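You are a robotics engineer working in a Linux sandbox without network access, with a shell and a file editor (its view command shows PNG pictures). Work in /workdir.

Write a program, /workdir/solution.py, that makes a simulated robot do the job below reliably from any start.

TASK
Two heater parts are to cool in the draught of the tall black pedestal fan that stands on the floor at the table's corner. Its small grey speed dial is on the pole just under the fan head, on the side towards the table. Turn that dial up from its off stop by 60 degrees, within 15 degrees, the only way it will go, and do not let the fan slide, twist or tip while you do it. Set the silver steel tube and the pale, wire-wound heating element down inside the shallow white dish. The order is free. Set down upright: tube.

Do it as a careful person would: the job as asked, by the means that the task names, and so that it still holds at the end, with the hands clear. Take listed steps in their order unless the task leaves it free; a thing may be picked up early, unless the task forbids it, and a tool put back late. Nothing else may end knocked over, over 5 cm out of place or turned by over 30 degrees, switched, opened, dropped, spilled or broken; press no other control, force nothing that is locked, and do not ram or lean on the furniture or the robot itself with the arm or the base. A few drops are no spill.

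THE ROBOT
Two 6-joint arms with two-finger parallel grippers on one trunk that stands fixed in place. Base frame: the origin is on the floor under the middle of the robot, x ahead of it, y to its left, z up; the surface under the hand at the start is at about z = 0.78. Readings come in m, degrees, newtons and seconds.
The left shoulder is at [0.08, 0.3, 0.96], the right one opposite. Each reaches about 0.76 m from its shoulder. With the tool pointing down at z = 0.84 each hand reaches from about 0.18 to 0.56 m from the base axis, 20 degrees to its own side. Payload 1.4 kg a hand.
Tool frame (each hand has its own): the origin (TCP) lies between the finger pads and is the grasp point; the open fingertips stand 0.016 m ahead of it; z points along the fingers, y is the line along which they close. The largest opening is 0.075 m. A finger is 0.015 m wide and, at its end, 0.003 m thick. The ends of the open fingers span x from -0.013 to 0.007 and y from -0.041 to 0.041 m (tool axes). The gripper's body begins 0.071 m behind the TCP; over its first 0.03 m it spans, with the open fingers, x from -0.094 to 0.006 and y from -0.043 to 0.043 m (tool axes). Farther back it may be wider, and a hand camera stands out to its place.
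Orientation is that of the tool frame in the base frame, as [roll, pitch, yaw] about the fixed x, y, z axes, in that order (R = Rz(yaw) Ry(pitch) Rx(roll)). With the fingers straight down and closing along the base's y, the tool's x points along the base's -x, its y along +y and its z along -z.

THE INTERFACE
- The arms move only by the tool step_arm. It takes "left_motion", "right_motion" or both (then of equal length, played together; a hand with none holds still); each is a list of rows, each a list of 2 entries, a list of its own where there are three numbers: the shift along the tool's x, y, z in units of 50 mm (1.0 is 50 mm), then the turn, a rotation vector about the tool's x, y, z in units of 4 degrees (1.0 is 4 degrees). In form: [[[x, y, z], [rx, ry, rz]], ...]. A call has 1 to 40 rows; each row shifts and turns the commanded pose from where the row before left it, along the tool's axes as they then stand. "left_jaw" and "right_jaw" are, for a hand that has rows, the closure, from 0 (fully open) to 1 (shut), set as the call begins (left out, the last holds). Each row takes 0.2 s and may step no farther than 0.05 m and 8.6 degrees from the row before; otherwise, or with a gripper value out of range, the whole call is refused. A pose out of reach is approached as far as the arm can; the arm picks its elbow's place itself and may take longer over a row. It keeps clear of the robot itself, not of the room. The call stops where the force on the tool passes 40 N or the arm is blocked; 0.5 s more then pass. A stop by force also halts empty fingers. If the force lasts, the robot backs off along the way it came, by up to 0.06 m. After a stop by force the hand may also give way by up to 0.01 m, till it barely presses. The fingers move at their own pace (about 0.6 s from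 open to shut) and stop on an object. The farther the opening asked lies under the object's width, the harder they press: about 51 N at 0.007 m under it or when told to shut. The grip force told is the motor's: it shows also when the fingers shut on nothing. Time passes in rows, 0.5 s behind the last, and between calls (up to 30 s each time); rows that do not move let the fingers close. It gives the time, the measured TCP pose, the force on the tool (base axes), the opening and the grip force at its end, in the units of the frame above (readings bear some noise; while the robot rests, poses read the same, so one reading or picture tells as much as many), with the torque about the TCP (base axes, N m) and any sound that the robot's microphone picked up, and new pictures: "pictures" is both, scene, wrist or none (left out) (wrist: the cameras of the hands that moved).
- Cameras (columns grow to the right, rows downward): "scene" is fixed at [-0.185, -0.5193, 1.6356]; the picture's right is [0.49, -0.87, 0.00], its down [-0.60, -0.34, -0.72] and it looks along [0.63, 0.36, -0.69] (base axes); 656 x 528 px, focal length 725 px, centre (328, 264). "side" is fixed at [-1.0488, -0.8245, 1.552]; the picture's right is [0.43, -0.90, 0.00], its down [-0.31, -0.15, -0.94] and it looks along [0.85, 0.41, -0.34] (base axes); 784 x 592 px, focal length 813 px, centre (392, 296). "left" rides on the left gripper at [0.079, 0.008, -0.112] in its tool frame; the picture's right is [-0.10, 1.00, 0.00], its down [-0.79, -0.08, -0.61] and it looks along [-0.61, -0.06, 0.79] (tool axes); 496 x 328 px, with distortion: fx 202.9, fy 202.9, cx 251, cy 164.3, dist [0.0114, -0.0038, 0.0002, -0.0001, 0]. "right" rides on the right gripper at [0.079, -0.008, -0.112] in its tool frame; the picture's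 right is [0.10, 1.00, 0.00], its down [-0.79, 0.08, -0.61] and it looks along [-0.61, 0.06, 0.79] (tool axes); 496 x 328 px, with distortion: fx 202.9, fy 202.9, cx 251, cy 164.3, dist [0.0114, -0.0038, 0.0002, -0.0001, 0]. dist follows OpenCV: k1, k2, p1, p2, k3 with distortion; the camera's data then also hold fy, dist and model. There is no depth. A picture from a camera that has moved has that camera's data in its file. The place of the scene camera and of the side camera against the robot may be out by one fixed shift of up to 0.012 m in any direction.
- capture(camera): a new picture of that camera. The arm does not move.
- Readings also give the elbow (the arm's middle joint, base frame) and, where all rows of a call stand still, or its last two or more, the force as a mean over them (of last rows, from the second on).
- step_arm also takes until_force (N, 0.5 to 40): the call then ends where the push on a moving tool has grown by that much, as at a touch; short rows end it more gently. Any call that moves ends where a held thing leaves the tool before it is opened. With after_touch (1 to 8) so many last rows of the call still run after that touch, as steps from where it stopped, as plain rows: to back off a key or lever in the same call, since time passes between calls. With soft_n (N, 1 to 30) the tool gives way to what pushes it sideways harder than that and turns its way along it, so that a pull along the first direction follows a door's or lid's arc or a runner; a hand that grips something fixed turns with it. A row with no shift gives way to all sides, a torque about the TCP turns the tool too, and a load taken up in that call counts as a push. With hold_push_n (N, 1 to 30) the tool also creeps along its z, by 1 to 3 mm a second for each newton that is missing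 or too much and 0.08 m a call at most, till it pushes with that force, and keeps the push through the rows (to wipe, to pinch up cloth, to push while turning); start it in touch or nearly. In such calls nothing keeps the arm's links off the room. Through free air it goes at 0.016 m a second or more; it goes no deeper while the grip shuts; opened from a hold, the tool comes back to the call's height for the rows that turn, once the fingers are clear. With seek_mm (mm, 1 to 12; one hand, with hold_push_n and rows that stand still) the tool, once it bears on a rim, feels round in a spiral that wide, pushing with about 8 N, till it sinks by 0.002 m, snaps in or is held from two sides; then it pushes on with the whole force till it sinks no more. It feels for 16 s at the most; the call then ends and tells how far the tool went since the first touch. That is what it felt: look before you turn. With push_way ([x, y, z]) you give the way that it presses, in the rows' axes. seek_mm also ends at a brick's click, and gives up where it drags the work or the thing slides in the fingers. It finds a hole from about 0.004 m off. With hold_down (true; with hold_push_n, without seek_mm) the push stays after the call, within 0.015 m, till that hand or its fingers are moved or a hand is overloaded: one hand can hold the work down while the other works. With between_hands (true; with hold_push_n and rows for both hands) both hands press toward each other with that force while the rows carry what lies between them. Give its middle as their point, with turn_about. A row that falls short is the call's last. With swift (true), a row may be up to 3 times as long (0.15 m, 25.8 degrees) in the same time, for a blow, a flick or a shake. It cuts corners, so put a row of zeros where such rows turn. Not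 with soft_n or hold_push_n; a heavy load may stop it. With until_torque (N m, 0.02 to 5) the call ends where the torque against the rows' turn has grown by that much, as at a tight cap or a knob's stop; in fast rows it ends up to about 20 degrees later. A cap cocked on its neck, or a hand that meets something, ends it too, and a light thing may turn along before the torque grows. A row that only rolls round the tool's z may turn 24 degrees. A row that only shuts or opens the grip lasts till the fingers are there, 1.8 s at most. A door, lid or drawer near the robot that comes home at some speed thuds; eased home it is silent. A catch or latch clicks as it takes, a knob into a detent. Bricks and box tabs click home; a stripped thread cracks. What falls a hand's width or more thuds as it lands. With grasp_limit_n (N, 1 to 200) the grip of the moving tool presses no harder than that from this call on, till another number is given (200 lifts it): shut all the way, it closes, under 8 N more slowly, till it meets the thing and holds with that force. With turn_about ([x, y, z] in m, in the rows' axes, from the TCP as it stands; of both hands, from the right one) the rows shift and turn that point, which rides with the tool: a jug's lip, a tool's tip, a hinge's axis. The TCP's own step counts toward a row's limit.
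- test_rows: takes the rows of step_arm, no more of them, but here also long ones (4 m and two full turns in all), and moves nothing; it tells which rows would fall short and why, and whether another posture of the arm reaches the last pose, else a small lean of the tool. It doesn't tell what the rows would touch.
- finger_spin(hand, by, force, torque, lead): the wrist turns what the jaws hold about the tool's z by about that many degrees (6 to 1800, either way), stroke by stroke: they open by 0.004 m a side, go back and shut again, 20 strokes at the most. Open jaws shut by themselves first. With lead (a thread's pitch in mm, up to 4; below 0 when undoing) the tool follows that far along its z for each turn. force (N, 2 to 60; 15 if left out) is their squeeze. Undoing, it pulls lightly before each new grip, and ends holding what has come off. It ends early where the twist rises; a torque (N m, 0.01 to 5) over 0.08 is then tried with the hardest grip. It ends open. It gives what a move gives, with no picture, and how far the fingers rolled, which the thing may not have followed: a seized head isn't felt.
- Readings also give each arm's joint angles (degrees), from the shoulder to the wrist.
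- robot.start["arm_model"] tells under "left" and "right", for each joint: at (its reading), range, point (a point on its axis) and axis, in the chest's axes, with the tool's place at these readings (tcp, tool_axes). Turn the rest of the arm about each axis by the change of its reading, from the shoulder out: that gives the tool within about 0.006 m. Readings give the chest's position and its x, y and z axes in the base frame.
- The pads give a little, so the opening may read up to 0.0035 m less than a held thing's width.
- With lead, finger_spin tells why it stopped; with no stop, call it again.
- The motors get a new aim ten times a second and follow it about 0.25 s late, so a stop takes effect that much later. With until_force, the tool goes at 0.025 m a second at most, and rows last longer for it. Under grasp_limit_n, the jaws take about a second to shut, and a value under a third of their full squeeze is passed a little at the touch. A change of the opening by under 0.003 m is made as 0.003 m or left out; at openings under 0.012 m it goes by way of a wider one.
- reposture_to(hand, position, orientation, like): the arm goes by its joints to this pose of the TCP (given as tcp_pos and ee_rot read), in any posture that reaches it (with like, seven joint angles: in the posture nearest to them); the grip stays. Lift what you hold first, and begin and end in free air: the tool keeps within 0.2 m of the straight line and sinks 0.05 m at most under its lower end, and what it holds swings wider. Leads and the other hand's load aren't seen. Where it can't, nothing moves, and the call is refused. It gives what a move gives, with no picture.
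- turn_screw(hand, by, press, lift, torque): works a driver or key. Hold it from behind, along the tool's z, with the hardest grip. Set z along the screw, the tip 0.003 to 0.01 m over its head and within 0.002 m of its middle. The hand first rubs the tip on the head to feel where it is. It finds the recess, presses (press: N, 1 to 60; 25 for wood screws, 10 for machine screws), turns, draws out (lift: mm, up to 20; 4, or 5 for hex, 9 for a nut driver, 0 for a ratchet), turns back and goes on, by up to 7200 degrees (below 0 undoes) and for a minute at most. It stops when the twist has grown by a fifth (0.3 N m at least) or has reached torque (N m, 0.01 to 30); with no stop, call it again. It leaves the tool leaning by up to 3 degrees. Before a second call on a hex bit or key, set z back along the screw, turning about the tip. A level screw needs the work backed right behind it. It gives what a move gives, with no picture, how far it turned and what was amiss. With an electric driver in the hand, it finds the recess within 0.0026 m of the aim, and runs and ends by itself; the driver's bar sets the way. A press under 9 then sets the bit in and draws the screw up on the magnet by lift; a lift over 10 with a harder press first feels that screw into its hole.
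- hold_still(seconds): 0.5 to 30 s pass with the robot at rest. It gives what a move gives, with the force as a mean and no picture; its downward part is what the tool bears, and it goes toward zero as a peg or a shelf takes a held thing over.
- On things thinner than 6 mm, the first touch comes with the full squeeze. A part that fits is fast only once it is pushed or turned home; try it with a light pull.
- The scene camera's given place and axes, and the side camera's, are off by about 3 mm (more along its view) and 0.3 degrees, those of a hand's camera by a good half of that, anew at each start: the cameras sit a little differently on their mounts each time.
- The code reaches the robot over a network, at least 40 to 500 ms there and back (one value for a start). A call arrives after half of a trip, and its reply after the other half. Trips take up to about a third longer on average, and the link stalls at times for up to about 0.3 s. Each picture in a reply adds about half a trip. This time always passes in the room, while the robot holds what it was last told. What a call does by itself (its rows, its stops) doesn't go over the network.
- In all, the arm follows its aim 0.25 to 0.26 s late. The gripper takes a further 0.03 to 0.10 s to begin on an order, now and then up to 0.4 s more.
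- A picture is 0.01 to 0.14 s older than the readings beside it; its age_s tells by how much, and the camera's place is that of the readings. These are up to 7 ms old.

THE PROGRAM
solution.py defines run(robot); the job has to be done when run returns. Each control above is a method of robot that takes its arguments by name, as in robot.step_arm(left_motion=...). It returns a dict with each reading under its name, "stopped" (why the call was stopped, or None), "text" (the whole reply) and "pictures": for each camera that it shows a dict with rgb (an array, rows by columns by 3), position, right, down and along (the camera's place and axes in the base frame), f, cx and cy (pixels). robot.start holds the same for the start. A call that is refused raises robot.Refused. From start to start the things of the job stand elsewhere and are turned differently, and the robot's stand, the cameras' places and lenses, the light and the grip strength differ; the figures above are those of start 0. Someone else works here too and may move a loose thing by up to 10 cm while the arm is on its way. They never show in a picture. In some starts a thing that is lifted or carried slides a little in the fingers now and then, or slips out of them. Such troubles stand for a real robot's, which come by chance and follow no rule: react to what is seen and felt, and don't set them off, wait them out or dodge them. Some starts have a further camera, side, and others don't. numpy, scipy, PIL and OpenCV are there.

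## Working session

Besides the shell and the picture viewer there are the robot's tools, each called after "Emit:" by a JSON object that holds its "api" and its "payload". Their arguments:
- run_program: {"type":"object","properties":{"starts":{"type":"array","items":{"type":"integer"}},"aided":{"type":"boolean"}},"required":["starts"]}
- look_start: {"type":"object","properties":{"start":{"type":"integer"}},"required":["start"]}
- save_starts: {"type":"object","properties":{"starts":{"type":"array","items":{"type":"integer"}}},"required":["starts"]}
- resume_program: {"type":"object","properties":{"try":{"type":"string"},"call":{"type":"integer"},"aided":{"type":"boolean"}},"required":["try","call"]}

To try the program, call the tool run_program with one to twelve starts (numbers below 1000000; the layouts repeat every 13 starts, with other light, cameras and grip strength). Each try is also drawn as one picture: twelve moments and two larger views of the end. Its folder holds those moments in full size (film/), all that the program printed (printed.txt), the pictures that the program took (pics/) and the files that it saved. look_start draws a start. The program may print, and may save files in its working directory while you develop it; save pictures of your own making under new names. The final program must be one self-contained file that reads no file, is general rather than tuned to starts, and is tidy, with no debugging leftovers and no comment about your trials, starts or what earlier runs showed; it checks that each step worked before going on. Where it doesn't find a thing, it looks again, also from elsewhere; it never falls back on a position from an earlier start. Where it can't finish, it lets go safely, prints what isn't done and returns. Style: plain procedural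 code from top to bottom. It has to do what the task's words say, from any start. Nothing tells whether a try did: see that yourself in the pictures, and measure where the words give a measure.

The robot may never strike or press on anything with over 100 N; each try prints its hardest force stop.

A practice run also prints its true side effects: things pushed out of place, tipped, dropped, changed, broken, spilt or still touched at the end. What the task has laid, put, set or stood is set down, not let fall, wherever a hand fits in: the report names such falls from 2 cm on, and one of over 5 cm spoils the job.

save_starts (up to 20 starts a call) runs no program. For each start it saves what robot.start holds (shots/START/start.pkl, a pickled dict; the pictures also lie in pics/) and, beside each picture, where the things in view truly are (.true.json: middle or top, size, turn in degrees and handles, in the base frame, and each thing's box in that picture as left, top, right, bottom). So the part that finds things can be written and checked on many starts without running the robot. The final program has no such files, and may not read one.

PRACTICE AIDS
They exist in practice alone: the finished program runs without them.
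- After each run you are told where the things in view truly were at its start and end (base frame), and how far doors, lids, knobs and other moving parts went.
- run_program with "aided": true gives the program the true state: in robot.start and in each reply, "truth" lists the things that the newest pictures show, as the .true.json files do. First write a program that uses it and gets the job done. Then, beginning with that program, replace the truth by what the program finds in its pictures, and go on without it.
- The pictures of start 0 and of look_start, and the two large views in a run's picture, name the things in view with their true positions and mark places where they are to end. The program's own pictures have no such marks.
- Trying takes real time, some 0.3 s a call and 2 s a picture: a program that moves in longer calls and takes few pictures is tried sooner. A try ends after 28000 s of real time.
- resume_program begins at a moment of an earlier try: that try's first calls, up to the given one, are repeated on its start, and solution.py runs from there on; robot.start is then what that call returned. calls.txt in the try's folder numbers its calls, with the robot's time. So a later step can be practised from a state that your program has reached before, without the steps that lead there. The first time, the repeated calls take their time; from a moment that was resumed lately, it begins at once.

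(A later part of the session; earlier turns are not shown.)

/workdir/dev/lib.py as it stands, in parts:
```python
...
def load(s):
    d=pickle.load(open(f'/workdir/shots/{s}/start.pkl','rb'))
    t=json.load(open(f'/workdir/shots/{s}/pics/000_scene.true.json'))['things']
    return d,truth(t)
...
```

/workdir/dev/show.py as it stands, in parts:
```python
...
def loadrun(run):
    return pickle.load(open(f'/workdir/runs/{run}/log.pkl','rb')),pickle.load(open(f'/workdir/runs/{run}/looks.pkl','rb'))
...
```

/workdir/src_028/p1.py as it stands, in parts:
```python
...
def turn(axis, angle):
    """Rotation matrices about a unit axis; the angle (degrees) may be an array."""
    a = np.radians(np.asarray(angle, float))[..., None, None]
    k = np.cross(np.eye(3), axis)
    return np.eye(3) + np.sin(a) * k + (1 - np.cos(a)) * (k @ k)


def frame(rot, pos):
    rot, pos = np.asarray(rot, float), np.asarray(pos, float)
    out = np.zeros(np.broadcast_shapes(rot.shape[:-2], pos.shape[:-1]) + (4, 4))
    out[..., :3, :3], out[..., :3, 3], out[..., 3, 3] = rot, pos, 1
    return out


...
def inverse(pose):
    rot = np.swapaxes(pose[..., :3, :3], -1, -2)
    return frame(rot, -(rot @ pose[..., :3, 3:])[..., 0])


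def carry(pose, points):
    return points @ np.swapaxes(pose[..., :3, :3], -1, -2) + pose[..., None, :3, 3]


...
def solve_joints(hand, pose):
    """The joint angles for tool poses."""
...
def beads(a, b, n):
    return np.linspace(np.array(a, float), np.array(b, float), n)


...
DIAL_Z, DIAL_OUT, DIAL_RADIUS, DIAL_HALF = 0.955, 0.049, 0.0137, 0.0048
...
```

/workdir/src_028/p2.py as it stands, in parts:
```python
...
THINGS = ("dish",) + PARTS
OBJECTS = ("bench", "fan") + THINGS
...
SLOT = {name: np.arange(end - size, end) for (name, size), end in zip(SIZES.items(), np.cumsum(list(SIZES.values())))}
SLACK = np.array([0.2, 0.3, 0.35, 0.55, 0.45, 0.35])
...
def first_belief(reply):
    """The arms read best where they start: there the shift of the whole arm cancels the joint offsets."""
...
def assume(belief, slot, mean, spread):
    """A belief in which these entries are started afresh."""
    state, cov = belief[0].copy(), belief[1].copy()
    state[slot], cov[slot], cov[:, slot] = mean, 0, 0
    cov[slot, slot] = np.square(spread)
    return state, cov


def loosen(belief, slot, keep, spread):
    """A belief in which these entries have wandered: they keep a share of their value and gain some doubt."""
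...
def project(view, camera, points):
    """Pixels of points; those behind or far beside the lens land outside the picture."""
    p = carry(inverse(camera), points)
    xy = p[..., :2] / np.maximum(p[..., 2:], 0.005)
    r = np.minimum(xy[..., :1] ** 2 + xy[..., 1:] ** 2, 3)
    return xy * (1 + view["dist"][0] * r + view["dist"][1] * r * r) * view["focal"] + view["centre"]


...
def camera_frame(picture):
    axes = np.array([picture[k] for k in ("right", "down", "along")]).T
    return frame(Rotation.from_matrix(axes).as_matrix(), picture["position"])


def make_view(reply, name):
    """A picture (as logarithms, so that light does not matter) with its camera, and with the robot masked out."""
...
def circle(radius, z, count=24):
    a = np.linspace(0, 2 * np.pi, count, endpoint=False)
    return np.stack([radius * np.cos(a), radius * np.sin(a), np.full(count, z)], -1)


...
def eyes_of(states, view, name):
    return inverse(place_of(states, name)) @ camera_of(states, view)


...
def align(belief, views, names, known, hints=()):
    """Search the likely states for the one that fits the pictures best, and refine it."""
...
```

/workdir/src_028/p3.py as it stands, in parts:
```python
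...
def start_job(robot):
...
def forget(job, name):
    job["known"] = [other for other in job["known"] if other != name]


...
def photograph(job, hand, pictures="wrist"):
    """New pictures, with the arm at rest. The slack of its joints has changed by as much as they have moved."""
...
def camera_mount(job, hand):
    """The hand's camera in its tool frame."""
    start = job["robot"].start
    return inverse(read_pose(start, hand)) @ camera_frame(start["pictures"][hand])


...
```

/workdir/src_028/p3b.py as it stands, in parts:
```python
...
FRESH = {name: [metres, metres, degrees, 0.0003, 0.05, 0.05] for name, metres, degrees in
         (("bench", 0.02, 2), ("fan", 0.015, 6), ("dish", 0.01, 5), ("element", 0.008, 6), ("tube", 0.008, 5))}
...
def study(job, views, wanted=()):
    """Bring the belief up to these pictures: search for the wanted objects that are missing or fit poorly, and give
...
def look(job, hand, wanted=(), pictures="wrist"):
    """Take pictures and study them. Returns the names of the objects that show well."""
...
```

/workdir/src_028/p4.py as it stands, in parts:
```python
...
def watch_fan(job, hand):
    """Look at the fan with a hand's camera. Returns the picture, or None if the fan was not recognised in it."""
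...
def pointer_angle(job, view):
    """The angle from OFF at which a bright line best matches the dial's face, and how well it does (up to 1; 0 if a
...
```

```bash
cd /workdir; for d in runs/0{17,21,29}_start*; do echo "$(basename $d) $(grep '^swung\|^pointer' $d/debug.txt | sed -E 's/^swung t [0-9.]+ None F //; s/ w 0\.0[0-9]+//; s/ off//; s/ +/ /g' | tr '\n' '|' | cut -c1-260)"; done; cat dev/show.py | head -40
```

```text
017_start21 [1.2, 0.1, -2.5] 29.3 [-0.3 1.2 -0.5] 1.2|[-4.1, -3.0, -1.3] 28.4 [-0.7 -1. -0.3] 1.3|[-7.7, -4.6, -0.1] 28.5 click [ 0.3 -0.7 -0.6] 1.3|pointer 58 0.5091781515293653|pointer 56 0.6385913344826426|
017_start22 [4.1, 1.3, -3.4] 29.0 [0.6 0.7 0.2] 0.8|[-2.4, -1.0, -2.6] 29.3 [ 1.4 -1.9 0.1] 0.4|[-0.4, -0.5, -2.4] 28.8 click [0.6 0.1 0.2] 0.6|pointer 59 0.20848968273041915|pointer 56 0.8754127228713474|
017_start23 [-3.1, -2.0, -2.8] 30.3 [ 0.9 -0.2 0.1] 0.4|[-9.6, -6.5, -1.3] 30.7 [ 0.4 -1.9 0. ] 0.7|[-4.2, -3.7, -0.8] 29.5 click [ 0.6 -1. 0.2] 0.4|pointer 143 0.2775792568013236|pointer 56 0.5625023219338736|
017_start24 [1.3, 1.6, -3.2] 30.6 [ 0.5 -0.1 1. ] 0.4|[-4.9, -3.3, -2.3] 30.0 [ 0.4 -1.6 0.9] 0.4|[2.7, 0.7, -3.0] 29.6 click [ 1.3 -0.6 0.5] 0.8|pointer 65 0.7435397862438569|
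017_start25 [-7.3, 0.0, -1.8] 29.3 [-0.2 0.2 2.2] 0.7|[-0.6, -0.4, -1.7] 30.4 [-0.2 0.7 2.4] 0.4|[0.8, -0.5, -1.9] 30.2 click [-0.6 -0.5 2.7] 0.7|pointer 166 0.3171007810163921|pointer 195 0.2526826112866841|pointer 68 0.507324516012265|pointer 59 0.35213128528099713|
017_start26 [-3.7, -3.5, -3.2] 31.6 [-0.6 1.2 0.7] 0.3|[2.0, 3.2, -2.5] 30.5 [ 0.6 -1.4 0.8] 0.4|[-2.1, -0.5, -2.5] 30.5 click [ 0. -1. 0.7] 0.5|pointer 57 0.7324313160137015|
017_start27 [0.6, 1.1, -3.2] 28.0 [-0.8 0.5 0.3] 0.3|[-0.9, -0.4, -2.2] 28.9 [-0.3 -0.3 0.3] 0.2|[-0.8, -1.4, -1.6] 29.7 click [-1.3 -1. 0.6] 0.2|pointer 195 0.3144334016105715|pointer 62 0.3351368781555061|pointer -15 0.22266211120197124|pointer 172 0.34558826356086175|
017_start28 [-2.0, -1.3, -2.6] 29.2 [ 0.6 -0. 0.8] 0.4|[-0.5, -1.6, -3.3] 30.9 [-0.2 -0.9 1.5] 0.4|[-2.4, -1.7, -0.1] 30.4 click [ 0.2 -0.9 0.7] 0.5|pointer 58 0.527232591334584|pointer 62 0.816906112561018|
017_start29 [-7.7, -5.9, -1.9] 30.1 [-0.1 2. -0.6] 0.4|[-2.0, -1.2, -2.1] 31.1 [ 0.4 -0.3 -0.4] 0.4|[-3.2, -2.2, -1.4] 30.5 click [ 0.6 -0.9 -0.3] 0.1|pointer 145 0.2675757080796408|pointer 58 0.7410752294971452|
017_start30 [0.3, 0.1, -4.1] 28.4 [-0.2 1.7 1.2] 0.7|[-0.9, 0.4, -3.2] 28.6 [0.2 0.3 0.8] 0.4|[-5.5, -3.0, -1.5] 29.1 click [ 0.1 -2. 1. ] 0.5|pointer 61 0.7795425450081769|
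017_start31 [-10.4, 1.8, -1.3] 29.2 [-0.3 -0.5 1.1] 0.7|[2.6, 0.3, -4.9] 28.4 [-1.6 -0.1 1.9] 0.3|[-4.2, -0.2, -2.0] 28.8 click [-0.6 0.6 1.3] 0.7|pointer 62 0.7690623668185156|
017_start32 [-1.4, 0.0, -4.2] 31.0 [-0.1 0.5 -0.5] 0.9|[-2.7, 0.2, -3.1] 26.9 [-0.4 0.1 -0.2] 0.3|[-8.8, 1.0, -0.3] 26.4 click [-0.1 1.1 -0.4] 1.1|pointer 8 0.34565709180014315|pointer 173 0.46679761668991254|pointer 65 0.9288696334071477|
021_start33 [-4.5, 0.4, -3.0] 30.1 [-0.6 0.6 1.2] 0.5|[4.3, -3.0, -3.2] 29.5 [-1.5 0.3 1.5] 0.5|[-7.6, 3.7, -0.5] 29.2 click [-2.3 2.1 0.8] 1.4|pointer 61 0.7620410195721538|
021_start34 [10.0, 8.0, -4.5] 28.3 [-0.7 1.5 1. ] 0.9|[2.6, 1.6, 0.2] 28.9 [0.4 1.7 0.5] 1.1|[-5.5, -4.3, -2.0] 29.3 click [-0.7 0.8 0.1] 0.9|pointer 61 0.9526432814087061|
021_start35 [2.7, 2.4, -3.4] 28.2 [0.8 1.1 0.1] 0.3|[5.9, 4.3, -0.3] 29.6 [ 1. -1. 1.] 0.6|[6.9, 3.4, -0.4] 29.7 click [ 0.5 -0.7 0.6] 0.5|pointer 64 0.9536368055843905|
021_start36 [0.1, 0.6, -2.2] 32.0 [ 0.5 -0.4 1.4] 0.5|[-6.4, -3.3, -1.7] 31.1 [ 0.8 -1.3 1.3] 0.3|[-2.0, -1.1, -2.0] 32.3 click [0. 1. 1.5] 0.6|pointer 64 0.9170552515283061|
021_start37 [3.5, 2.7, -5.1] 31.3 [0.9 0.4 0.9] 0.5|[-1.7, -1.3, -1.2] 31.0 [-0.9 -1.1 0.7] 0.6|[4.1, 2.8, -3.9] 30.3 click [-0. 0.4 1. ] 0.3|pointer 65 0.8203590631117109|
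021_start38 [3.3, -0.3, -2.7] 28.3 [-0.2 0.3 1.6] 0.5|[-2.3, 0.0, -1.8] 29.7 [-0.2 0.3 1. ] 0.1|[-2.8, -0.5, -1.9] 28.8 click [-0.5 0.2 1.1] 0.3|pointer 59 0.8149973548070045|
021_start39 [3.3, 2.4, -2.4] 29.8 [1. 0.6 1.5] 0.7|[-4.0, -4.0, -1.0] 31.3 [-0.2 -0.1 1.3] 0.3|[-3.5, -3.0, -0.6] 30.7 click [-0.8 0.4 1.4] 0.5|pointer 59 0.9042355605177257|
021_start40 [3.1, 1.7, -5.3] 28.0 [ 0.7 0.7 -0.4] 1.0|[2.5, 1.3, -4.1] 29.3 [ 0.1 0.4 -0.2] 0.5|[-8.7, -4.3, -1.8] 29.2 click [ 0.1 -2.5 -0. ] 0.4|pointer 61 0.8508683301062012|
021_start41 [4.2, 3.5, -4.4] 28.0 [0.5 0.9 0.6] 0.9|[2.1, 1.5, -3.6] 27.9 [ 1.5 -1. 0.3] 0.6|[-4.4, -3.5, -1.4] 28.1 click [ 0.4 -0.9 -0. ] 0.5|pointer 60 0.9633856988182746|
021_start42 [0.2, 0.8, -3.5] 30.4 [0.3 0.1 0.3] 0.5|[-2.2, -2.1, -2.4] 31.1 [-0.3 -1.2 0.4] 0.5|[-0.2, -0.3, -1.0] 31.2 click [-0.7 0.1 0.3] 0.2|pointer 57 0.9570082738307135|
021_start43 [0.7, 0.7, 0.1] 29.9 [-0.1 -0.9 0.5] 0.2|[-2.7, -1.2, -1.0] 28.4 [-0.4 0.3 0.1] 0.6|[1.0, 0.5, -3.0] 28.4 click [ 1. -2. 0.5] 0.7|pointer 63 0.868410269856655|
021_start44 [-1.1, 0.3, -2.2] 28.8 [0.2 0.1 2. ] 0.6|[-3.5, -1.3, -2.1] 29.7 [-1. 0.6 2.2] 0.9|[-6.4, -0.9, -2.3] 30.0 click [-1. 1.3 2.3] 0.8|pointer 64 0.8662868435982984|
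029_start58 [-8.5, 0.8, 0.4] 32.1 click [-2.8 3.3 2.4] 1.8|[0.4, -1.0, 0.1] 26.4 [1.6 1.4 0.5] 2.2|[-3.9, -0.8, -1.9] 26.2 [0.1 0.4 1.2] 0.5|pointer 41 0.9174555676120234|
029_start60 [-5.4, -3.6, -1.5] 28.7 [0.2 0.8 0.4] 0.4|[0.9, -0.2, -1.8] 28.3 [-0.1 -1.9 1. ] 0.7|[10.6, 7.5, -2.7] 28.1 click [-1.3 0.7 1.1] 0.4|pointer 63 0.8244917527334712|
from tv import *
def loadrun(run):
    return pickle.load(open(f'/workdir/runs/{run}/log.pkl','rb')),pickle.load(open(f'/workdir/runs/{run}/looks.pkl','rb'))
if __name__=='__main__':
    L,K=loadrun(sys.argv[1]); ims=[]
    for a in sys.argv[2:]:
        i,_,cam=a.partition(':'); k=K[int(i)]; r=L[k['call']][2]
        cam=cam or [h for h in HANDS if h in r['pictures']][0]
        im=overlay(make_view(r,cam),k['state'],k['known'],k=1.0 if cam not in HANDS else 1.2); cv2.putText(im,a,(5,20),0,.6,(0,255,255)); ims.append(im)
    cv2.imwrite('/workdir/v/a.png',grid(ims,min(3,len(ims))))
```

```bash
cd /workdir/dev; cat > d3.py <<'E'
from show import *
import json
L,K=loadrun('029_start58')
st=K[-2]['state'] if 1 else None
for i,(n,k,r) in enumerate(L):
    if 200<r['t']<245:
        T=[x for x in r.get('truth',[]) if 'dial' in str(x.get('name'))]
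        m=np.array(k['right_motion']); 
        print(i,r['t'],len(m),'jaw',k.get('right_jaw'),'sum',(m[:,0].sum(0)*50).round(1),(m[:,1].sum(0)*4).round(1),'pos',r['right_tcp_pos'],r['right_ee_rot'],'F',r['right_contact_force'],'T',r['right_ft_torque'],r['right_width'],r['right_finger_force'],r.get('heard'),T[:1] and {a:T[0][a] for a in T[0] if a in('middle','turned_to','turn','open')})
print(L[-20][2].get('truth'))
E
python d3.py | cut -c1-330; cat ../runs/028_start60/pics/103_right.json
```

```text
62 200.6 1 jaw None sum [0. 0. 0.] [0. 0. 0.] pos [0.6002, -0.4661, 0.9385] [92.7, 2.9, 56.2] F [-2.2, 0.2, 1.8] T [-0.01, -0.06, 0.06] 0.0432 0.0 None {}
63 202.8 7 jaw None sum [19.2  3.4 31. ] [-0.6  1.8 -0.1] pos [0.6364, -0.4676, 0.9383] [92.0, 3.0, 57.6] F [-4.4, 0.5, -0.9] T [-0.02, -0.12, 0.01] 0.0432 0.1 None {}
64 203.6 1 jaw None sum [0. 0. 0.] [0. 0. 0.] pos [0.6364, -0.4677, 0.9381] [92.0, 3.0, 57.6] F [-3.4, 0.7, 1.5] T [-0.01, -0.1, -0.03] 0.0432 0.0 None {}
65 205.1 3 jaw None sum [-7.4 17.6  1.2] [-1.4 -1.1  1.3] pos [0.6357, -0.4706, 0.9426] [92.0, 2.8, 57.3] F [1.8, 0.1, -4.8] T [-0.06, -0.08, -0.04] 0.0432 0.0 None {}
66 206.3 3 jaw None sum [  0.7 -14.1  -0.7] [ 0.5 -0.2 -0. ] pos [0.6359, -0.4708, 0.9458] [91.1, 2.3, 56.9] F [-0.6, 0.5, 2.6] T [-0.03, 0.06, -0.01] 0.0432 0.1 None {}
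67 207.6 3 jaw None sum [  1.4 -12.4  -1.7] [ 2.2  0.9 -1. ] pos [0.636, -0.4681, 0.9348] [92.7, 2.9, 57.8] F [1.4, -0.6, 0.0] T [0.01, -0.14, 0.01] 0.0432 0.1 None {}
68 210.3 6 jaw 1.0 sum [0. 0. 0.] [0. 0. 0.] pos [0.6367, -0.4692, 0.9412] [91.3, 2.3, 57.7] F [0.0, 1.0, 2.4] T [0.04, 0.02, -0.01] 0.0272 30.9 None {}
69 213.6 13 jaw None sum [-5.1 19.5 -6. ] [18.3 -0.2 -6.8] pos [0.6292, -0.466, 0.9441] [111.4, 8.9, 60.9] F [-8.5, 0.8, 0.4] T [-0.11, -0.8, 0.63] 0.0275 32.1 click {}
70 214.9 3 jaw 0.41333333333333333 sum [0. 0. 0.] [0. 0. 0.] pos [0.6279, -0.4688, 0.9412] [113.0, 9.8, 59.8] F [-1.5, 0.0, -1.3] T [-0.02, -0.12, 0.05] 0.0435 0.1 None {}
71 217.7 11 jaw None sum [  6.4 -16.    9.7] [-19.3  -0.3   7.8] pos [0.6344, -0.4707, 0.9338] [92.7, 2.2, 56.7] F [0.5, -1.1, 1.1] T [-0.04, 0.07, 0.01] 0.0435 0.0 None {}
72 218.9 3 jaw None sum [ 0.6 27.   2.7] [-2.9  0.7 -0.4] pos [0.6352, -0.4702, 0.9434] [91.3, 2.7, 57.2] F [0.2, -1.0, -3.7] T [0.05, -0.02, -0.03] 0.0435 0.0 None {}
73 220.1 3 jaw None sum [  0.9 -10.8   1.4] [ 2.  0. -0.] pos [0.637, -0.4705, 0.9417] [92.0, 2.8, 57.3] F [-1.7, 1.7, -0.9] T [0.02, -0.01, -0.01] 0.0435 0.0 None {}
74 222.7 6 jaw 1.0 sum [0. 0. 0.] [0. 0. 0.] pos [0.6375, -0.4702, 0.9417] [92.0, 2.8, 57.7] F [-2.0, 0.5, -0.3] T [-0.05, -0.13, 0.0] 0.0272 26.9 None {}
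75 225.8 13 jaw None sum [-2.5  5.  -6.5] [19.1 -0.1 -6.9] pos [0.6336, -0.4678, 0.9422] [111.1, 6.9, 58.9] F [0.4, -1.0, 0.1] T [0.3, -0.75, 0.49] 0.0272 26.4 None {}
76 227.2 3 jaw 0.41333333333333333 sum [0. 0. 0.] [0. 0. 0.] pos [0.631, -0.4695, 0.9389] [111.9, 8.8, 58.9] F [-1.5, -0.5, -3.8] T [0.04, -0.19, 0.05] 0.0442 0.1 None {}
77 229.8 10 jaw None sum [  4.3 -15.4   7.6] [-18.4   0.1   6.4] pos [0.6356, -0.4689, 0.9389] [92.7, 2.9, 57.5] F [-1.5, 0.4, 3.3] T [0.02, 0.16, 0.0] 0.0442 0.1 None {}
78 231.0 3 jaw None sum [-3.1  3.3  2.1] [-1.  -0.8  0.3] pos [0.6348, -0.4718, 0.9389] [92.0, 2.7, 57.0] F [-1.7, 0.8, 1.2] T [-0.02, 0.06, 0.04] 0.0442 0.2 None {}
79 232.2 3 jaw None sum [ 3.9 10.1  0. ] [-0.5  0.5  0.1] pos [0.6354, -0.4697, 0.9391] [91.9, 2.7, 57.1] F [-0.8, -0.4, -2.3] T [-0.02, -0.04, 0.05] 0.0442 0.0 None {}
80 234.8 6 jaw 1.0 sum [0. 0. 0.] [0. 0. 0.] pos [0.6359, -0.4694, 0.9418] [91.4, 2.4, 57.2] F [-0.7, 0.1, -0.9] T [0.0, -0.12, 0.06] 0.0275 25.5 None {}
81 238.0 13 jaw None sum [-3.7  7.4 -3.2] [19.6  0.7 -7.1] pos [0.632, -0.4688, 0.943] [111.9, 8.4, 59.3] F [-3.9, -0.8, -1.9] T [0.07, -0.53, 0.32] 0.0275 26.2 None {}
82 239.3 3 jaw 0.41333333333333333 sum [0. 0. 0.] [0. 0. 0.] pos [0.6299, -0.4692, 0.9392] [112.8, 8.7, 59.3] F [-5.8, 2.0, -2.4] T [-0.18, -1.1, 0.08] 0.044 0.0 None {}
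83 241.9 10 jaw None sum [-26.   -5.5 -75.4] [-0.7 -0.1 -0.1] pos [0.5613, -0.4506, 0.976] [110.9, 9.2, 59.3] F [4.1, -0.8, -0.3] T [0.02, 0.03, -0.01] 0.0445 0.0 None {}
[{'name': 'second line fan speed dial', 'centre': [0.624, -0.469, 0.955], 'handles': [[0.624, -0.472, 0.955]], 'moves': 'turns', 'axis': [0.26, 0.97, 0.0], 'pivot': [0.628, -0.454, 0.955], 'now': 0.1, 'shut_open': [0.0, 180.0]}, {'name': 'returned heating element', 'centre': [0.357, -0.802, 0.799], 'size': [0.1, 0.031, 0.031], '
{"position": [0.6397, 0.0161, 0.9074], "right": [-0.2465, 0.7048, -0.6652], "down": [-0.968, -0.1464, 0.2037], "along": [0.0461, 0.6942, 0.7183], "f": 202.9, "cx": 251.0, "cy": 164.3, "fy": 202.9, "dist": [0.0114, -0.0038, 0.0002, -0.0001, 0], "model": "radial", "age_s": 0.024}
```

```bash
cd /workdir/dev; cat > d4.py <<'E'
from show import *
import json
L,K=loadrun('029_start60'); k=K[-2]; start=L[0][2]
job=dict(k['before']); job['belief']=(k['state'],job['belief'][1])
class R: pass
R.start=start; job['robot']=R
mount=camera_mount(job,'right')
for n in ('074','103','126'):
    p=json.load(open(f'../runs/028_start60/pics/{n}_right.json')); p['rgb']=cv2.imread(f'../runs/028_start60/pics/{n}_right.png')[...,::-1].copy()
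    tool=camera_frame(p)@inverse(mount)
    r={'pictures':{'right':p},'right_tcp_pos':tool[:3,3],'right_ee_rot':Rotation.from_matrix(tool[:3,:3]).as_euler('xyz',degrees=True),'right_width':.044}
    v=make_view(r,'right'); job['belief']=loosen(job['belief'],SLOT['right'][6:12],0,SLACK)
    job['belief'],_,t=align(job['belief'],[v],['fan'],job['known']); print(n,t,pointer_angle(job,v))
E
python d4.py
```

```text
074 {'fan': array([131.98, 173.  ])} (np.int64(3), np.float64(0.9513279479838785))
103 {'fan': array([113.996, 159.   ])} (np.int64(56), np.float64(0.9575676203598829))
126 {'fan': array([108.219, 153.   ])} (np.int64(78), np.float64(0.9339027586320598))
```

```bash
cd /workdir/dev; cat > d5.py <<'E'
from show import *
import json
L,K=loadrun('029_start60'); k=K[-2]; start=L[0][2]
job=dict(k['before']); job['belief']=(k['state'],job['belief'][1])
class R: pass
R.start=start; job['robot']=R
mount=camera_mount(job,'right')
def view(n,w=.044):
    p=json.load(open(f'../runs/028_start60/pics/{n}_right.json')); p['rgb']=cv2.imread(f'../runs/028_start60/pics/{n}_right.png')[...,::-1].copy()
    tool=camera_frame(p)@inverse(mount)
    r={'pictures':{'right':p},'right_tcp_pos':tool[:3,3],'right_ee_rot':Rotation.from_matrix(tool[:3,:3]).as_euler('xyz',degrees=True),'right_width':w}
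    return make_view(r,'right'),solve_joints('right',tool)
q0=job['looked']['right']; ims=[]
for n in ('074','077','079','081','103','105','107','110','126'):
    v,q=view(n); keep=min(.9,np.exp(-np.linalg.norm(q-q0)/40)); q0=q
    job['belief']=loosen(job['belief'],SLOT['right'][6:12],keep,SLACK*np.sqrt(1-keep**2)); b=job['belief']
    job['belief'],_,t=align(b,[v],['fan'],job['known']); print(n,t,pointer_angle(job,v),job['belief'][0][SLOT['right']][:12].round(1))
    if n in('103','126'):
        eye=eyes_of(job['belief'][0],v,'fan'); face=DIAL_OUT+DIAL_HALF+.0011
        c=project(v,eye,np.array([[face,0,DIAL_Z]]))[0]; x0,y0=(c-30).astype(int)
        im=cv2.imread(f'../runs/028_start60/pics/{n}_right.png')[y0:y0+60,x0:x0+60]; im=cv2.resize(cv2.convertScaleAbs(im,alpha=1.8),None,fx=10,fy=10,interpolation=cv2.INTER_CUBIC)
        for a in (0,36,60,75):
            p=project(v,eye,carry(frame(turn(X,-a),DIAL_Z*Z),beads([face,-.012,0],[face,-.016,0],2))); p=((p-[x0,y0]+.5)*10).astype(int)
            cv2.line(im,p[0],p[1],(0,255,255),1); cv2.putText(im,str(a),p[1],0,.5,(0,255,255))
        cv2.circle(im,((c-[x0,y0]+.5)*10).astype(int),3,(0,0,255),-1); ims.append(im)
        rng=np.random.default_rng(0); keepb=job['belief']; out=[]
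        for _ in range(12):
            bb=(b[0]+np.linalg.cholesky(b[1])@rng.normal(size=len(b[0])),b[1]); job['belief'],_,t=align(bb,[v],['fan'],job['known']); a,s=pointer_angle(job,v); out.append((int(a),round(float(s),2),int(t['fan'][0])))
        print(out); job['belief']=keepb
cv2.imwrite('../v/a.png',np.hstack(ims))
E
python d5.py
```

```text
074 {'fan': array([131.172, 172.   ])} (np.int64(3), np.float64(0.9508355281684758)) [ 0.4  0.1 -0.1 -0.4  1.5 -2.1 -0.   0.1  0.2  0.1  0.  -0. ]
077 {'fan': array([52.259, 87.   ])} (np.int64(97), np.float64(0.41891056682101824)) [ 0.4  0.  -0.  -0.3  1.5 -2.1 -0.1  0.1  0.1  0.2  0.   0. ]
079 {'fan': array([54.21, 87.  ])} (np.int64(125), np.float64(0.29963577042111234)) [ 0.4  0.1 -0.  -0.3  1.5 -2.1 -0.1  0.1  0.2  0.   0.   0.2]
081 {'fan': array([37.482, 68.   ])} (np.int64(16), np.float64(0.37041586514898306)) [ 0.3 -0.   0.2 -0.5  1.5 -2.1 -0.   0.1  0.1  0.3  0.3  0. ]
103 {'fan': array([114.226, 159.   ])} (np.int64(56), np.float64(0.9571317451550546)) [ 0.3 -0.   0.2 -0.5  1.5 -2.2 -0.1  0.1  0.1  0.2  0.1 -0.1]
[(54, 0.97, 111), (59, 0.94, 110), (57, 0.95, 111), (57, 0.95, 111), (55, 0.97, 111), (54, 0.97, 109), (53, 0.97, 110), (56, 0.96, 113), (56, 0.96, 112), (55, 0.97, 112), (54, 0.97, 111), (56, 0.95, 108)]
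105 {'fan': array([62.78, 88.  ])} (np.int64(166), np.float64(0.3741773982183052)) [ 0.3 -0.   0.3 -0.5  1.5 -2.2 -0.2  0.1  0.2  0.1  0.2 -0.1]
107 {'fan': array([49.637, 89.   ])} (np.int64(189), np.float64(0.5090522913666837)) [ 0.2 -0.   0.3 -0.5  1.5 -2.2 -0.1  0.1  0.1  0.1  0.1 -0.1]
110 {'fan': array([40.906, 76.   ])} (np.int64(112), np.float64(0.2908344036076245)) [ 0.3  0.   0.3 -0.5  1.5 -2.2  0.1  0.1  0.   0.1  0.2 -0.1]
126 {'fan': array([107.328, 152.   ])} (np.int64(78), np.float64(0.9361150395063412)) [ 0.2  0.   0.3 -0.5  1.5 -2.2 -0.1  0.1  0.1  0.   0.1 -0.1]
[(76, 0.94, 106), (79, 0.94, 102), (78, 0.94, 102), (78, 0.94, 105), (76, 0.94, 106), (77, 0.94, 109), (75, 0.94, 109), (77, 0.94, 106), (77, 0.94, 105), (78, 0.94, 107), (76, 0.94, 110), (76, 0.92, 104)]
```

View /workdir/v/a.png

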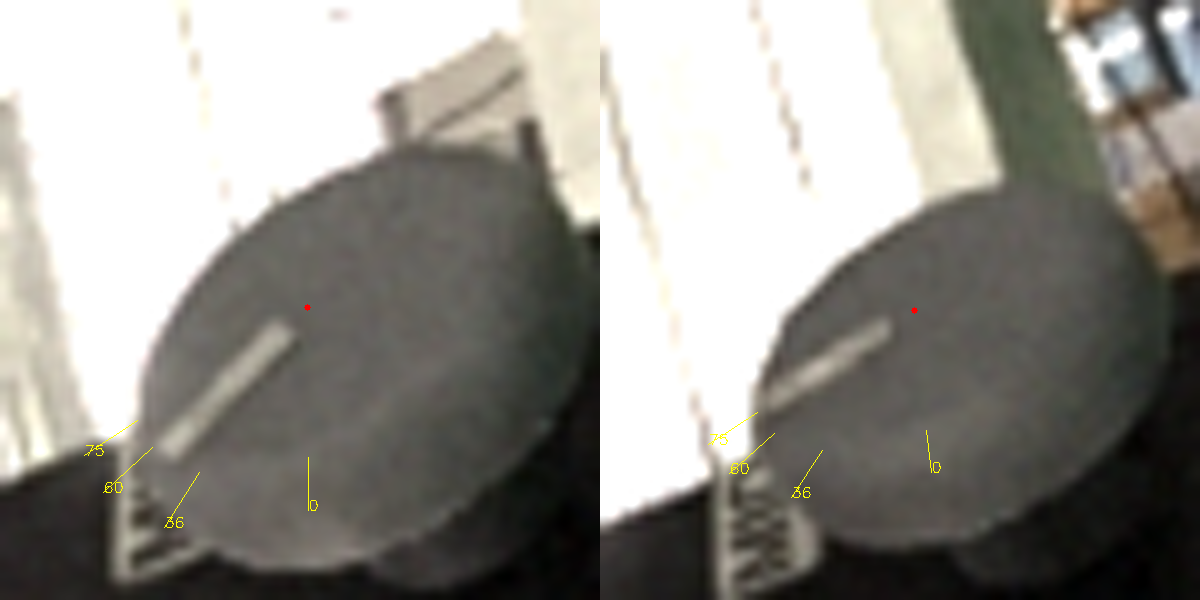

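```bash
cd /workdir/dev; cat > d6.py <<'E'
from show import *
import json,os
main.debug=lambda *a,**k: None
L,K=loadrun('029_start60'); start=dict(L[0][2]); D='../runs/028_start60/pics/'
def pic(n,c):
    p=json.load(open(f'{D}{n}_{c}.json')); p['rgb']=cv2.imread(f'{D}{n}_{c}.png')[...,::-1].copy(); return p
print([np.abs(start['pictures'][c]['rgb'].astype(int)-pic('000',c)['rgb']).mean() for c in start['pictures']])
class R: pass
R.start=start; job=start_job(R); last=dict(start)
def reply(n,hand,w):
    r=dict(last); r['pictures']={c:pic(n,c) for c in ('scene',hand) if os.path.exists(f'{D}{n}_{c}.png')}
    tool=camera_frame(r['pictures'][hand])@inverse(camera_mount(job,hand))
    r[hand+'_tcp_pos']=tool[:3,3]; r[hand+'_ee_rot']=Rotation.from_matrix(tool[:3,:3]).as_euler('xyz',degrees=True); r[hand+'_width']=w; last.update(r); return r
nxt=[]
def send(job,hand,*a,**k): job['reply']=nxt.pop()
main.send=send
views=[make_view(start,n) for n in start['pictures']]; study(job,views,OBJECTS[:2])
nxt.append(reply('003','left',.075)); views=views+photograph(job,'left'); rough=job['belief']
job['belief'],job['known']=first_belief(start),[]
for name in OBJECTS[:2]: job['belief']=assume(job['belief'],SLOT[name],rough[0][SLOT[name]],FRESH[name])
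study(job,views,OBJECTS)
for n,w,wanted,held in (('006',.075,THINGS,None),('010',.056,['element'],None),('013',.056,['element'],None),('019',.0304,['dish'],'element'),('022',.0304,['dish'],'element'),('033',.0304,['dish'],'element'),('040',.048,THINGS,None),('044',.063,['tube'],None),('046',.063,['tube'],None),('051',.038,['dish'],'tube'),('053',.038,['dish'],'tube'),('063',.038,['dish'],'tube'),('069',.056,THINGS,None)):
    if held: forget(job,held)
    nxt.append(reply(n,'right',w)); print(n,look(job,'right',wanted),job['belief'][0][SLOT['fan']].round(3),job['belief'][0][SLOT['right']][:6].round(1),flush=True)
for n in ('074','077','079','081','103','105','107','110','126'):
    nxt.append(reply(n,'right',.0435)); v=watch_fan(job,'right'); print(n,v and pointer_angle(job,v),job['belief'][0][SLOT['fan']].round(3),job['belief'][0][SLOT['right']][:12].round(1))
E
python d6.py
```

```text
[np.float64(0.0), np.float64(0.0), np.float64(0.0), np.float64(0.0)]
006 ['bench', 'fan', 'dish', 'element', 'tube'] [  0.653   0.201 -60.554  -0.      0.073  -0.015] [ 0.4  0.1 -0.1 -0.3  1.4 -1.9]
010 ['bench', 'fan', 'dish', 'element', 'tube'] [  0.652   0.2   -60.533  -0.      0.071  -0.018] [ 0.1 -0.  -0.3 -0.1  1.4 -2.2]
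013 ['bench', 'fan', 'dish', 'element', 'tube'] [  0.652   0.2   -60.522   0.      0.068  -0.019] [ 0.   0.  -0.1 -0.3  1.4 -2.3]
019 ['bench', 'fan', 'dish', 'tube'] [  0.652   0.2   -60.529   0.      0.066  -0.023] [ 0.   0.1 -0.1 -0.3  1.5 -2.3]
022 ['bench', 'fan', 'dish'] [  0.652   0.2   -60.55    0.      0.067  -0.023] [ 0.2  0.1 -0.1 -0.4  1.5 -2.1]
033 ['bench', 'fan', 'dish'] [  0.652   0.2   -60.554   0.      0.069  -0.022] [ 0.2  0.  -0.  -0.4  1.4 -2.1]
040 ['bench', 'fan', 'dish', 'tube', 'element'] [  0.652   0.2   -60.56    0.      0.069  -0.02 ] [ 0.2  0.   0.  -0.3  1.4 -2. ]
044 ['bench', 'dish', 'tube', 'element'] [  0.652   0.2   -60.562   0.      0.067  -0.018] [ 0.3 -0.   0.  -0.4  1.5 -2. ]
046 ['bench', 'dish', 'tube'] [  0.652   0.2   -60.564   0.      0.067  -0.018] [ 0.3 -0.  -0.  -0.4  1.5 -2. ]
051 ['bench', 'fan', 'dish', 'element'] [  0.652   0.2   -60.569   0.      0.066  -0.018] [ 0.3 -0.   0.  -0.4  1.5 -2. ]
053 ['bench', 'fan', 'dish', 'element'] [  0.652   0.2   -60.569   0.      0.066  -0.017] [ 0.3 -0.   0.  -0.4  1.5 -2. ]
063 ['bench', 'fan', 'dish', 'element'] [  0.652   0.2   -60.57    0.      0.066  -0.016] [ 0.3 -0.   0.  -0.3  1.5 -1.9]
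069 ['bench', 'fan', 'dish', 'element', 'tube'] [  0.652   0.2   -60.575   0.      0.065  -0.011] [ 0.3 -0.   0.  -0.3  1.5 -1.9]
074 (np.int64(2), np.float64(0.9509488053746243)) [  0.652   0.2   -60.572   0.      0.067  -0.012] [ 0.3 -0.   0.  -0.3  1.5 -1.9  0.   0.1  0.1  0.1 -0.  -0. ]
077 (np.int64(76), np.float64(0.3616260347858923)) [  0.652   0.2   -60.576   0.      0.065  -0.013] [ 0.3 -0.  -0.  -0.3  1.5 -1.9 -0.   0.1  0.1  0.1  0.1  0.1]
079 (np.int64(143), np.float64(0.3139783634777602)) [  0.652   0.2   -60.579   0.      0.066  -0.013] [ 0.3  0.  -0.  -0.3  1.5 -1.9 -0.   0.1  0.1  0.1  0.   0.1]
081 (np.int64(16), np.float64(0.3509596919960006)) [  0.653   0.2   -60.58    0.      0.061  -0.013] [ 0.3 -0.1  0.2 -0.4  1.5 -1.9  0.   0.1  0.1  0.4  0.1 -0. ]
103 (np.int64(56), np.float64(0.9585999748694118)) [  0.653   0.2   -60.58    0.      0.062  -0.013] [ 0.3 -0.1  0.3 -0.4  1.5 -2.  -0.1  0.1  0.1  0.1 -0.  -0.1]
105 (np.int64(165), np.float64(0.31942915646816394)) [  0.653   0.2   -60.576   0.      0.063  -0.013] [ 0.2 -0.1  0.3 -0.4  1.5 -2.  -0.1  0.1  0.2  0.1  0.1 -0.2]
107 (np.int64(186), np.float64(0.46477801355915743)) [  0.653   0.2   -60.572   0.      0.064  -0.013] [ 0.2 -0.1  0.3 -0.4  1.5 -2.  -0.1  0.   0.1  0.2  0.1 -0.3]
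110 (np.int64(112), np.float64(0.29706251133439066)) [  0.653   0.2   -60.573   0.      0.063  -0.013] [ 0.2 -0.1  0.4 -0.5  1.5 -2.   0.1  0.2  0.   0.   0.1  0. ]
126 (np.int64(77), np.float64(0.9410475001371624)) [  0.653   0.2   -60.567   0.      0.063  -0.014] [ 0.2 -0.1  0.4 -0.5  1.5 -2.1 -0.1  0.   0.2 -0.   0.1 -0.2]
```

```bash
cd /workdir; diff runs/028_start60/solution.py final_028.py && echo same; cat > solution.py <<'E'
import pickle
def run(robot):
    r = robot.start
    pickle.dump(r, open("reply.pkl", "wb"))
    print(r["text"])
    print([t for t in r.get("truth", []) if "dial" in t["name"]])
E
```

```text
same
```

Emit:
{"api": "resume_program", "payload": {"try": "028_start60", "call": 82, "aided": true}}

```text
start 60: the program ran to its end; ended at 230 s after 0 calls; force stops 0; side effects: fan second head is still touched; picture: runs/030_start60/film.png
truly, at the start (base frame, m): second line fan speed dial middle [0.673, 0.16, 0.955], turned to 0.0 degrees (shut 0.0, open 180.0); returned heating element middle [0.357, -0.251, 0.795], turned -175.0 degrees; counting dish top [0.61, -0.414, 0.784], turned 179.0 degrees; sample heater tube middle [0.386, -0.435, 0.827], turned -140.0 degrees; counting dish middle [0.61, -0.414, 0.797], turned 179.0 degrees
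truly, at the end (base frame, m): second line fan speed dial middle [0.673, 0.16, 0.955], turned to 53.4 degrees (shut 0.0, open 180.0); returned heating element middle [0.587, -0.414, 0.799], turned 129.0 degrees; counting dish top [0.61, -0.414, 0.784], turned 179.0 degrees; sample heater tube middle [0.659, -0.392, 0.831], turned -50.0 degrees; second line fan head middle [0.741, 0.042, 1.168], turned to 0.5 degrees (shut -12.0, open 16.0); second line fan rotor middle [0.75, 0.026, 1.168], turned to 109285.7 degrees (shut 0.0, open 360.0)
truly, parts that move: second line fan speed dial turns from 0 (shut) to 180 (open) degrees: 0 at the start, 0 to 53.7 on the way, 53.4 at the end; second line fan rotor turns from 0 (shut) to 360 (open) degrees: -0 at the start, -0 to 109286 on the way, 109286 at the end; second line fan head turns from -12 (shut) to 16 (open) degrees: 0.1 at the start, 0.1 to 0.5 on the way, 0.5 at the end
t: 230.3
left_tcp_pos: [0.3692, 0.3352, 1.147]
left_ee_rot: [-175.7, 50.7, -179.9]
left_contact_force: [0.8, -0.4, 0.8]
left_mean force: [0.13, -0.31, -0.22]
left_ft_torque: [0.01, 0.05, 0.02]
left_width: 0.0749
left_finger_force: 0.1
left_joint angles: [-12.8, -18.2, 0.0, 92.7, 56.1, 75.9, -8.3]
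left_elbow: [-0.0011, 0.2859, 1.2108]
right_tcp_pos: [0.6523, 0.1122, 1.0046]
right_ee_rot: [-53.7, 41.6, -18.6]
right_contact_force: [2.1, 1.0, -2.5]
right_mean force: [1.6, 1.19, -3.01]
right_ft_torque: [0.06, -0.02, -0.04]
right_width: 0.0437
right_finger_force: 0.1
right_joint angles: [34.7, 70.2, 0.0, 62.5, -69.4, 80.4, -37.4]
right_elbow: [0.2811, -0.147, 1.0488]
right joints allow a turn about the tool's z of: [150.0, -80.0]
chest position: [0.0001, -0.0, 0.9602]
chest axes: [[1.0, 0.0, 0.0], [0.0, 1.0, 0.0], [0.0, 0.0, 1.0]]
[{'name': 'second line fan speed dial', 'centre': [0.673, 0.16, 0.955], 'handles': [[0.675, 0.157, 0.955]], 'moves': 'turns', 'axis': [-0.5, 0.87, 0.0], 'pivot': [0.666, 0.173, 0.955], 'now': 53.4, 'shut_open': [0.0, 180.0]}]
```

```bash
cd /workdir; cp final_028.py solution.py; cd dev; cat >> d6.py <<'E'
    if n=='081':
        keep=pickle.loads(pickle.dumps({k:v for k,v in job.items() if k!='robot'})); r=pickle.load(open('../runs/030_start60/reply.pkl','rb'))
        nxt.append(r); v=watch_fan(job,'right'); print('REAL',v and pointer_angle(job,v),np.abs(r['pictures']['right']['rgb'].astype(int)-pic('103','right')['rgb']).mean(),r['pictures']['right']['position'])
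        pickle.dump({k:v for k,v in job.items() if k!='robot'},open('/tmp/j60.pkl','wb')); job.update(keep)
E
python d6.py | tail -7; ls ../runs/030_start60 ../runs/030_start60/film
```

```text
081 (np.int64(16), np.float64(0.3509596919960006)) [  0.653   0.2   -60.58    0.      0.061  -0.013] [ 0.3 -0.1  0.2 -0.4  1.5 -1.9  0.   0.1  0.1  0.4  0.1 -0. ]
REAL (np.int64(56), np.float64(0.9631695698861773)) 5.077211185418306 [0.64  0.016 0.907]
103 (np.int64(56), np.float64(0.9585999748694118)) [  0.653   0.2   -60.58    0.      0.062  -0.013] [ 0.3 -0.1  0.3 -0.4  1.5 -2.  -0.1  0.1  0.1  0.1 -0.  -0.1]
105 (np.int64(165), np.float64(0.31942915646816394)) [  0.653   0.2   -60.576   0.      0.063  -0.013] [ 0.2 -0.1  0.3 -0.4  1.5 -2.  -0.1  0.1  0.2  0.1  0.1 -0.2]
107 (np.int64(186), np.float64(0.46477801355915743)) [  0.653   0.2   -60.572   0.      0.064  -0.013] [ 0.2 -0.1  0.3 -0.4  1.5 -2.  -0.1  0.   0.1  0.2  0.1 -0.3]
110 (np.int64(112), np.float64(0.29706251133439066)) [  0.653   0.2   -60.573   0.      0.063  -0.013] [ 0.2 -0.1  0.4 -0.5  1.5 -2.   0.1  0.2  0.   0.   0.1  0. ]
126 (np.int64(77), np.float64(0.9410475001371624)) [  0.653   0.2   -60.567   0.      0.063  -0.014] [ 0.2 -0.1  0.4 -0.5  1.5 -2.1 -0.1  0.   0.2 -0.   0.1 -0.2]
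../runs/030_start60:
calls.txt
film
film.png
pics
printed.txt
reply.pkl
solution.py

../runs/030_start60/film:
00_0s.png
01_46s.png
02_66s.png
03_78s.png
04_90s.png
05_104s.png
06_128s.png
07_145s.png
08_163s.png
09_184s.png
10_218s.png
11_230s.png
```

View /workdir/runs/030_start60/film.png

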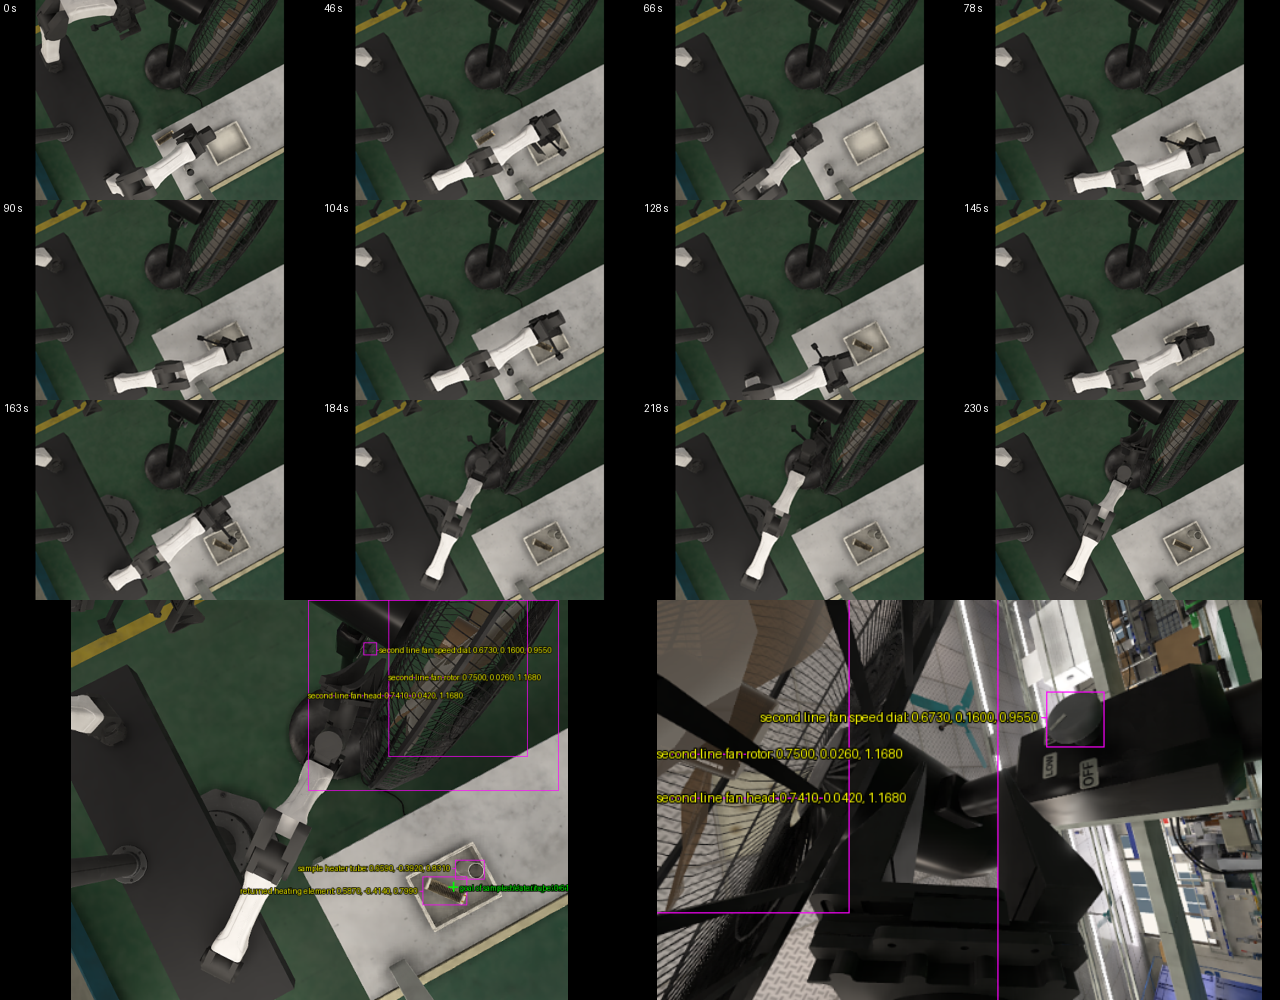

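```bash
cd /workdir; cat > solution.py <<'E'
import pickle
def run(robot):
    r = robot.start
    pickle.dump(r, open("reply.pkl", "wb"))
    print([l for l in r["text"].splitlines() if not l.startswith(("left", "chest"))])
E
```

```text
(no output)
```

Emit:
{"api": "resume_program", "payload": {"try": "028_start60", "call": 92, "aided": true}}

```text
start 60: the program ran to its end; ended at 250 s after 0 calls; force stops 0; side effects: fan second speed is still touched; picture: runs/031_start60/film.png
truly, at the start (base frame, m): second line fan speed dial middle [0.673, 0.16, 0.955], turned to 0.0 degrees (shut 0.0, open 180.0); returned heating element middle [0.357, -0.251, 0.795], turned -175.0 degrees; counting dish top [0.61, -0.414, 0.784], turned 179.0 degrees; sample heater tube middle [0.386, -0.435, 0.827], turned -140.0 degrees; counting dish middle [0.61, -0.414, 0.797], turned 179.0 degrees
truly, at the end (base frame, m): second line fan speed dial middle [0.673, 0.16, 0.955], turned to 54.1 degrees (shut 0.0, open 180.0); returned heating element middle [0.587, -0.414, 0.799], turned 129.0 degrees; counting dish top [0.61, -0.414, 0.784], turned 179.0 degrees; sample heater tube middle [0.659, -0.392, 0.831], turned -50.0 degrees; second line fan head middle [0.741, 0.042, 1.167], turned to 0.8 degrees (shut -12.0, open 16.0); second line fan rotor middle [0.75, 0.026, 1.167], turned to 190383.2 degrees (shut 0.0, open 360.0)
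truly, parts that move: second line fan speed dial turns from 0 (shut) to 180 (open) degrees: 0 at the start, 0 to 54.1 on the way, 54.1 at the end; second line fan head turns from -12 (shut) to 16 (open) degrees: 0.5 at the start, 0.5 to 0.8 on the way, 0.8 at the end; second line fan rotor turns from 0 (shut) to 360 (open) degrees: 109121 at the start, 109121 to 190383 on the way, 190383 at the end
['t: 250.0', 'right_tcp_pos: [0.6812, 0.1511, 0.9592]', 'right_ee_rot: [82.9, -4.5, 109.0]', 'right_contact_force: [8.6, 6.4, 0.7]', 'right_mean force: [6.0, 4.96, 0.09]', 'right_ft_torque: [0.07, -0.03, -0.07]', 'right_width: 0.0269', 'right_finger_force: 27.8', 'right_joint angles: [36.7, 82.3, 0.0, 37.4, -37.3, 108.2, 92.1]', 'right_elbow: [0.2861, -0.131, 0.9948]', "right joints allow a turn about the tool's z of: [20.0, -100.0]"]
```

Emit:
{"api": "resume_program", "payload": {"try": "028_start60", "call": 94, "aided": true}}

```text
start 60: the program ran to its end; ended at 254 s after 0 calls; force stops 0; side effects: fan second head is still touched; picture: runs/032_start60/film.png
truly, at the start (base frame, m): second line fan speed dial middle [0.673, 0.16, 0.955], turned to 0.0 degrees (shut 0.0, open 180.0); returned heating element middle [0.357, -0.251, 0.795], turned -175.0 degrees; counting dish top [0.61, -0.414, 0.784], turned 179.0 degrees; sample heater tube middle [0.386, -0.435, 0.827], turned -140.0 degrees; counting dish middle [0.61, -0.414, 0.797], turned 179.0 degrees
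truly, at the end (base frame, m): second line fan speed dial middle [0.673, 0.16, 0.955], turned to 66.9 degrees (shut 0.0, open 180.0); returned heating element middle [0.587, -0.414, 0.799], turned 129.0 degrees; counting dish top [0.61, -0.414, 0.784], turned 179.0 degrees; sample heater tube middle [0.659, -0.392, 0.831], turned -50.0 degrees; second line fan head middle [0.741, 0.042, 1.167], turned to 0.8 degrees (shut -12.0, open 16.0); second line fan rotor middle [0.75, 0.026, 1.167], turned to 205728.2 degrees (shut 0.0, open 360.0)
truly, parts that move: second line fan speed dial turns from 0 (shut) to 180 (open) degrees: 0 at the start, 0 to 66.9 on the way, 66.9 at the end; second line fan head turns from -12 (shut) to 16 (open) degrees: 0.8 at the start, 0.8 to 0.8 on the way, 0.8 at the end; second line fan rotor turns from 0 (shut) to 360 (open) degrees: 190301 at the start, 190301 to 205728 on the way, 205728 at the end
['t: 253.7', 'right_tcp_pos: [0.6811, 0.1529, 0.9593]', 'right_ee_rot: [95.9, -1.3, 107.8]', 'right_contact_force: [-0.1, 0.3, -1.6]', 'right_mean force: [-2.36, -0.83, -2.26]', 'right_ft_torque: [0.09, -0.05, -0.11]', 'right_width: 0.0441', 'right_finger_force: 0.1', 'right_joint angles: [37.1, 75.5, 0.0, 38.1, -17.2, 109.0, 93.4]', 'right_elbow: [0.2801, -0.134, 1.0258]', "right joints allow a turn about the tool's z of: [20.0, -50.0]"]
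```

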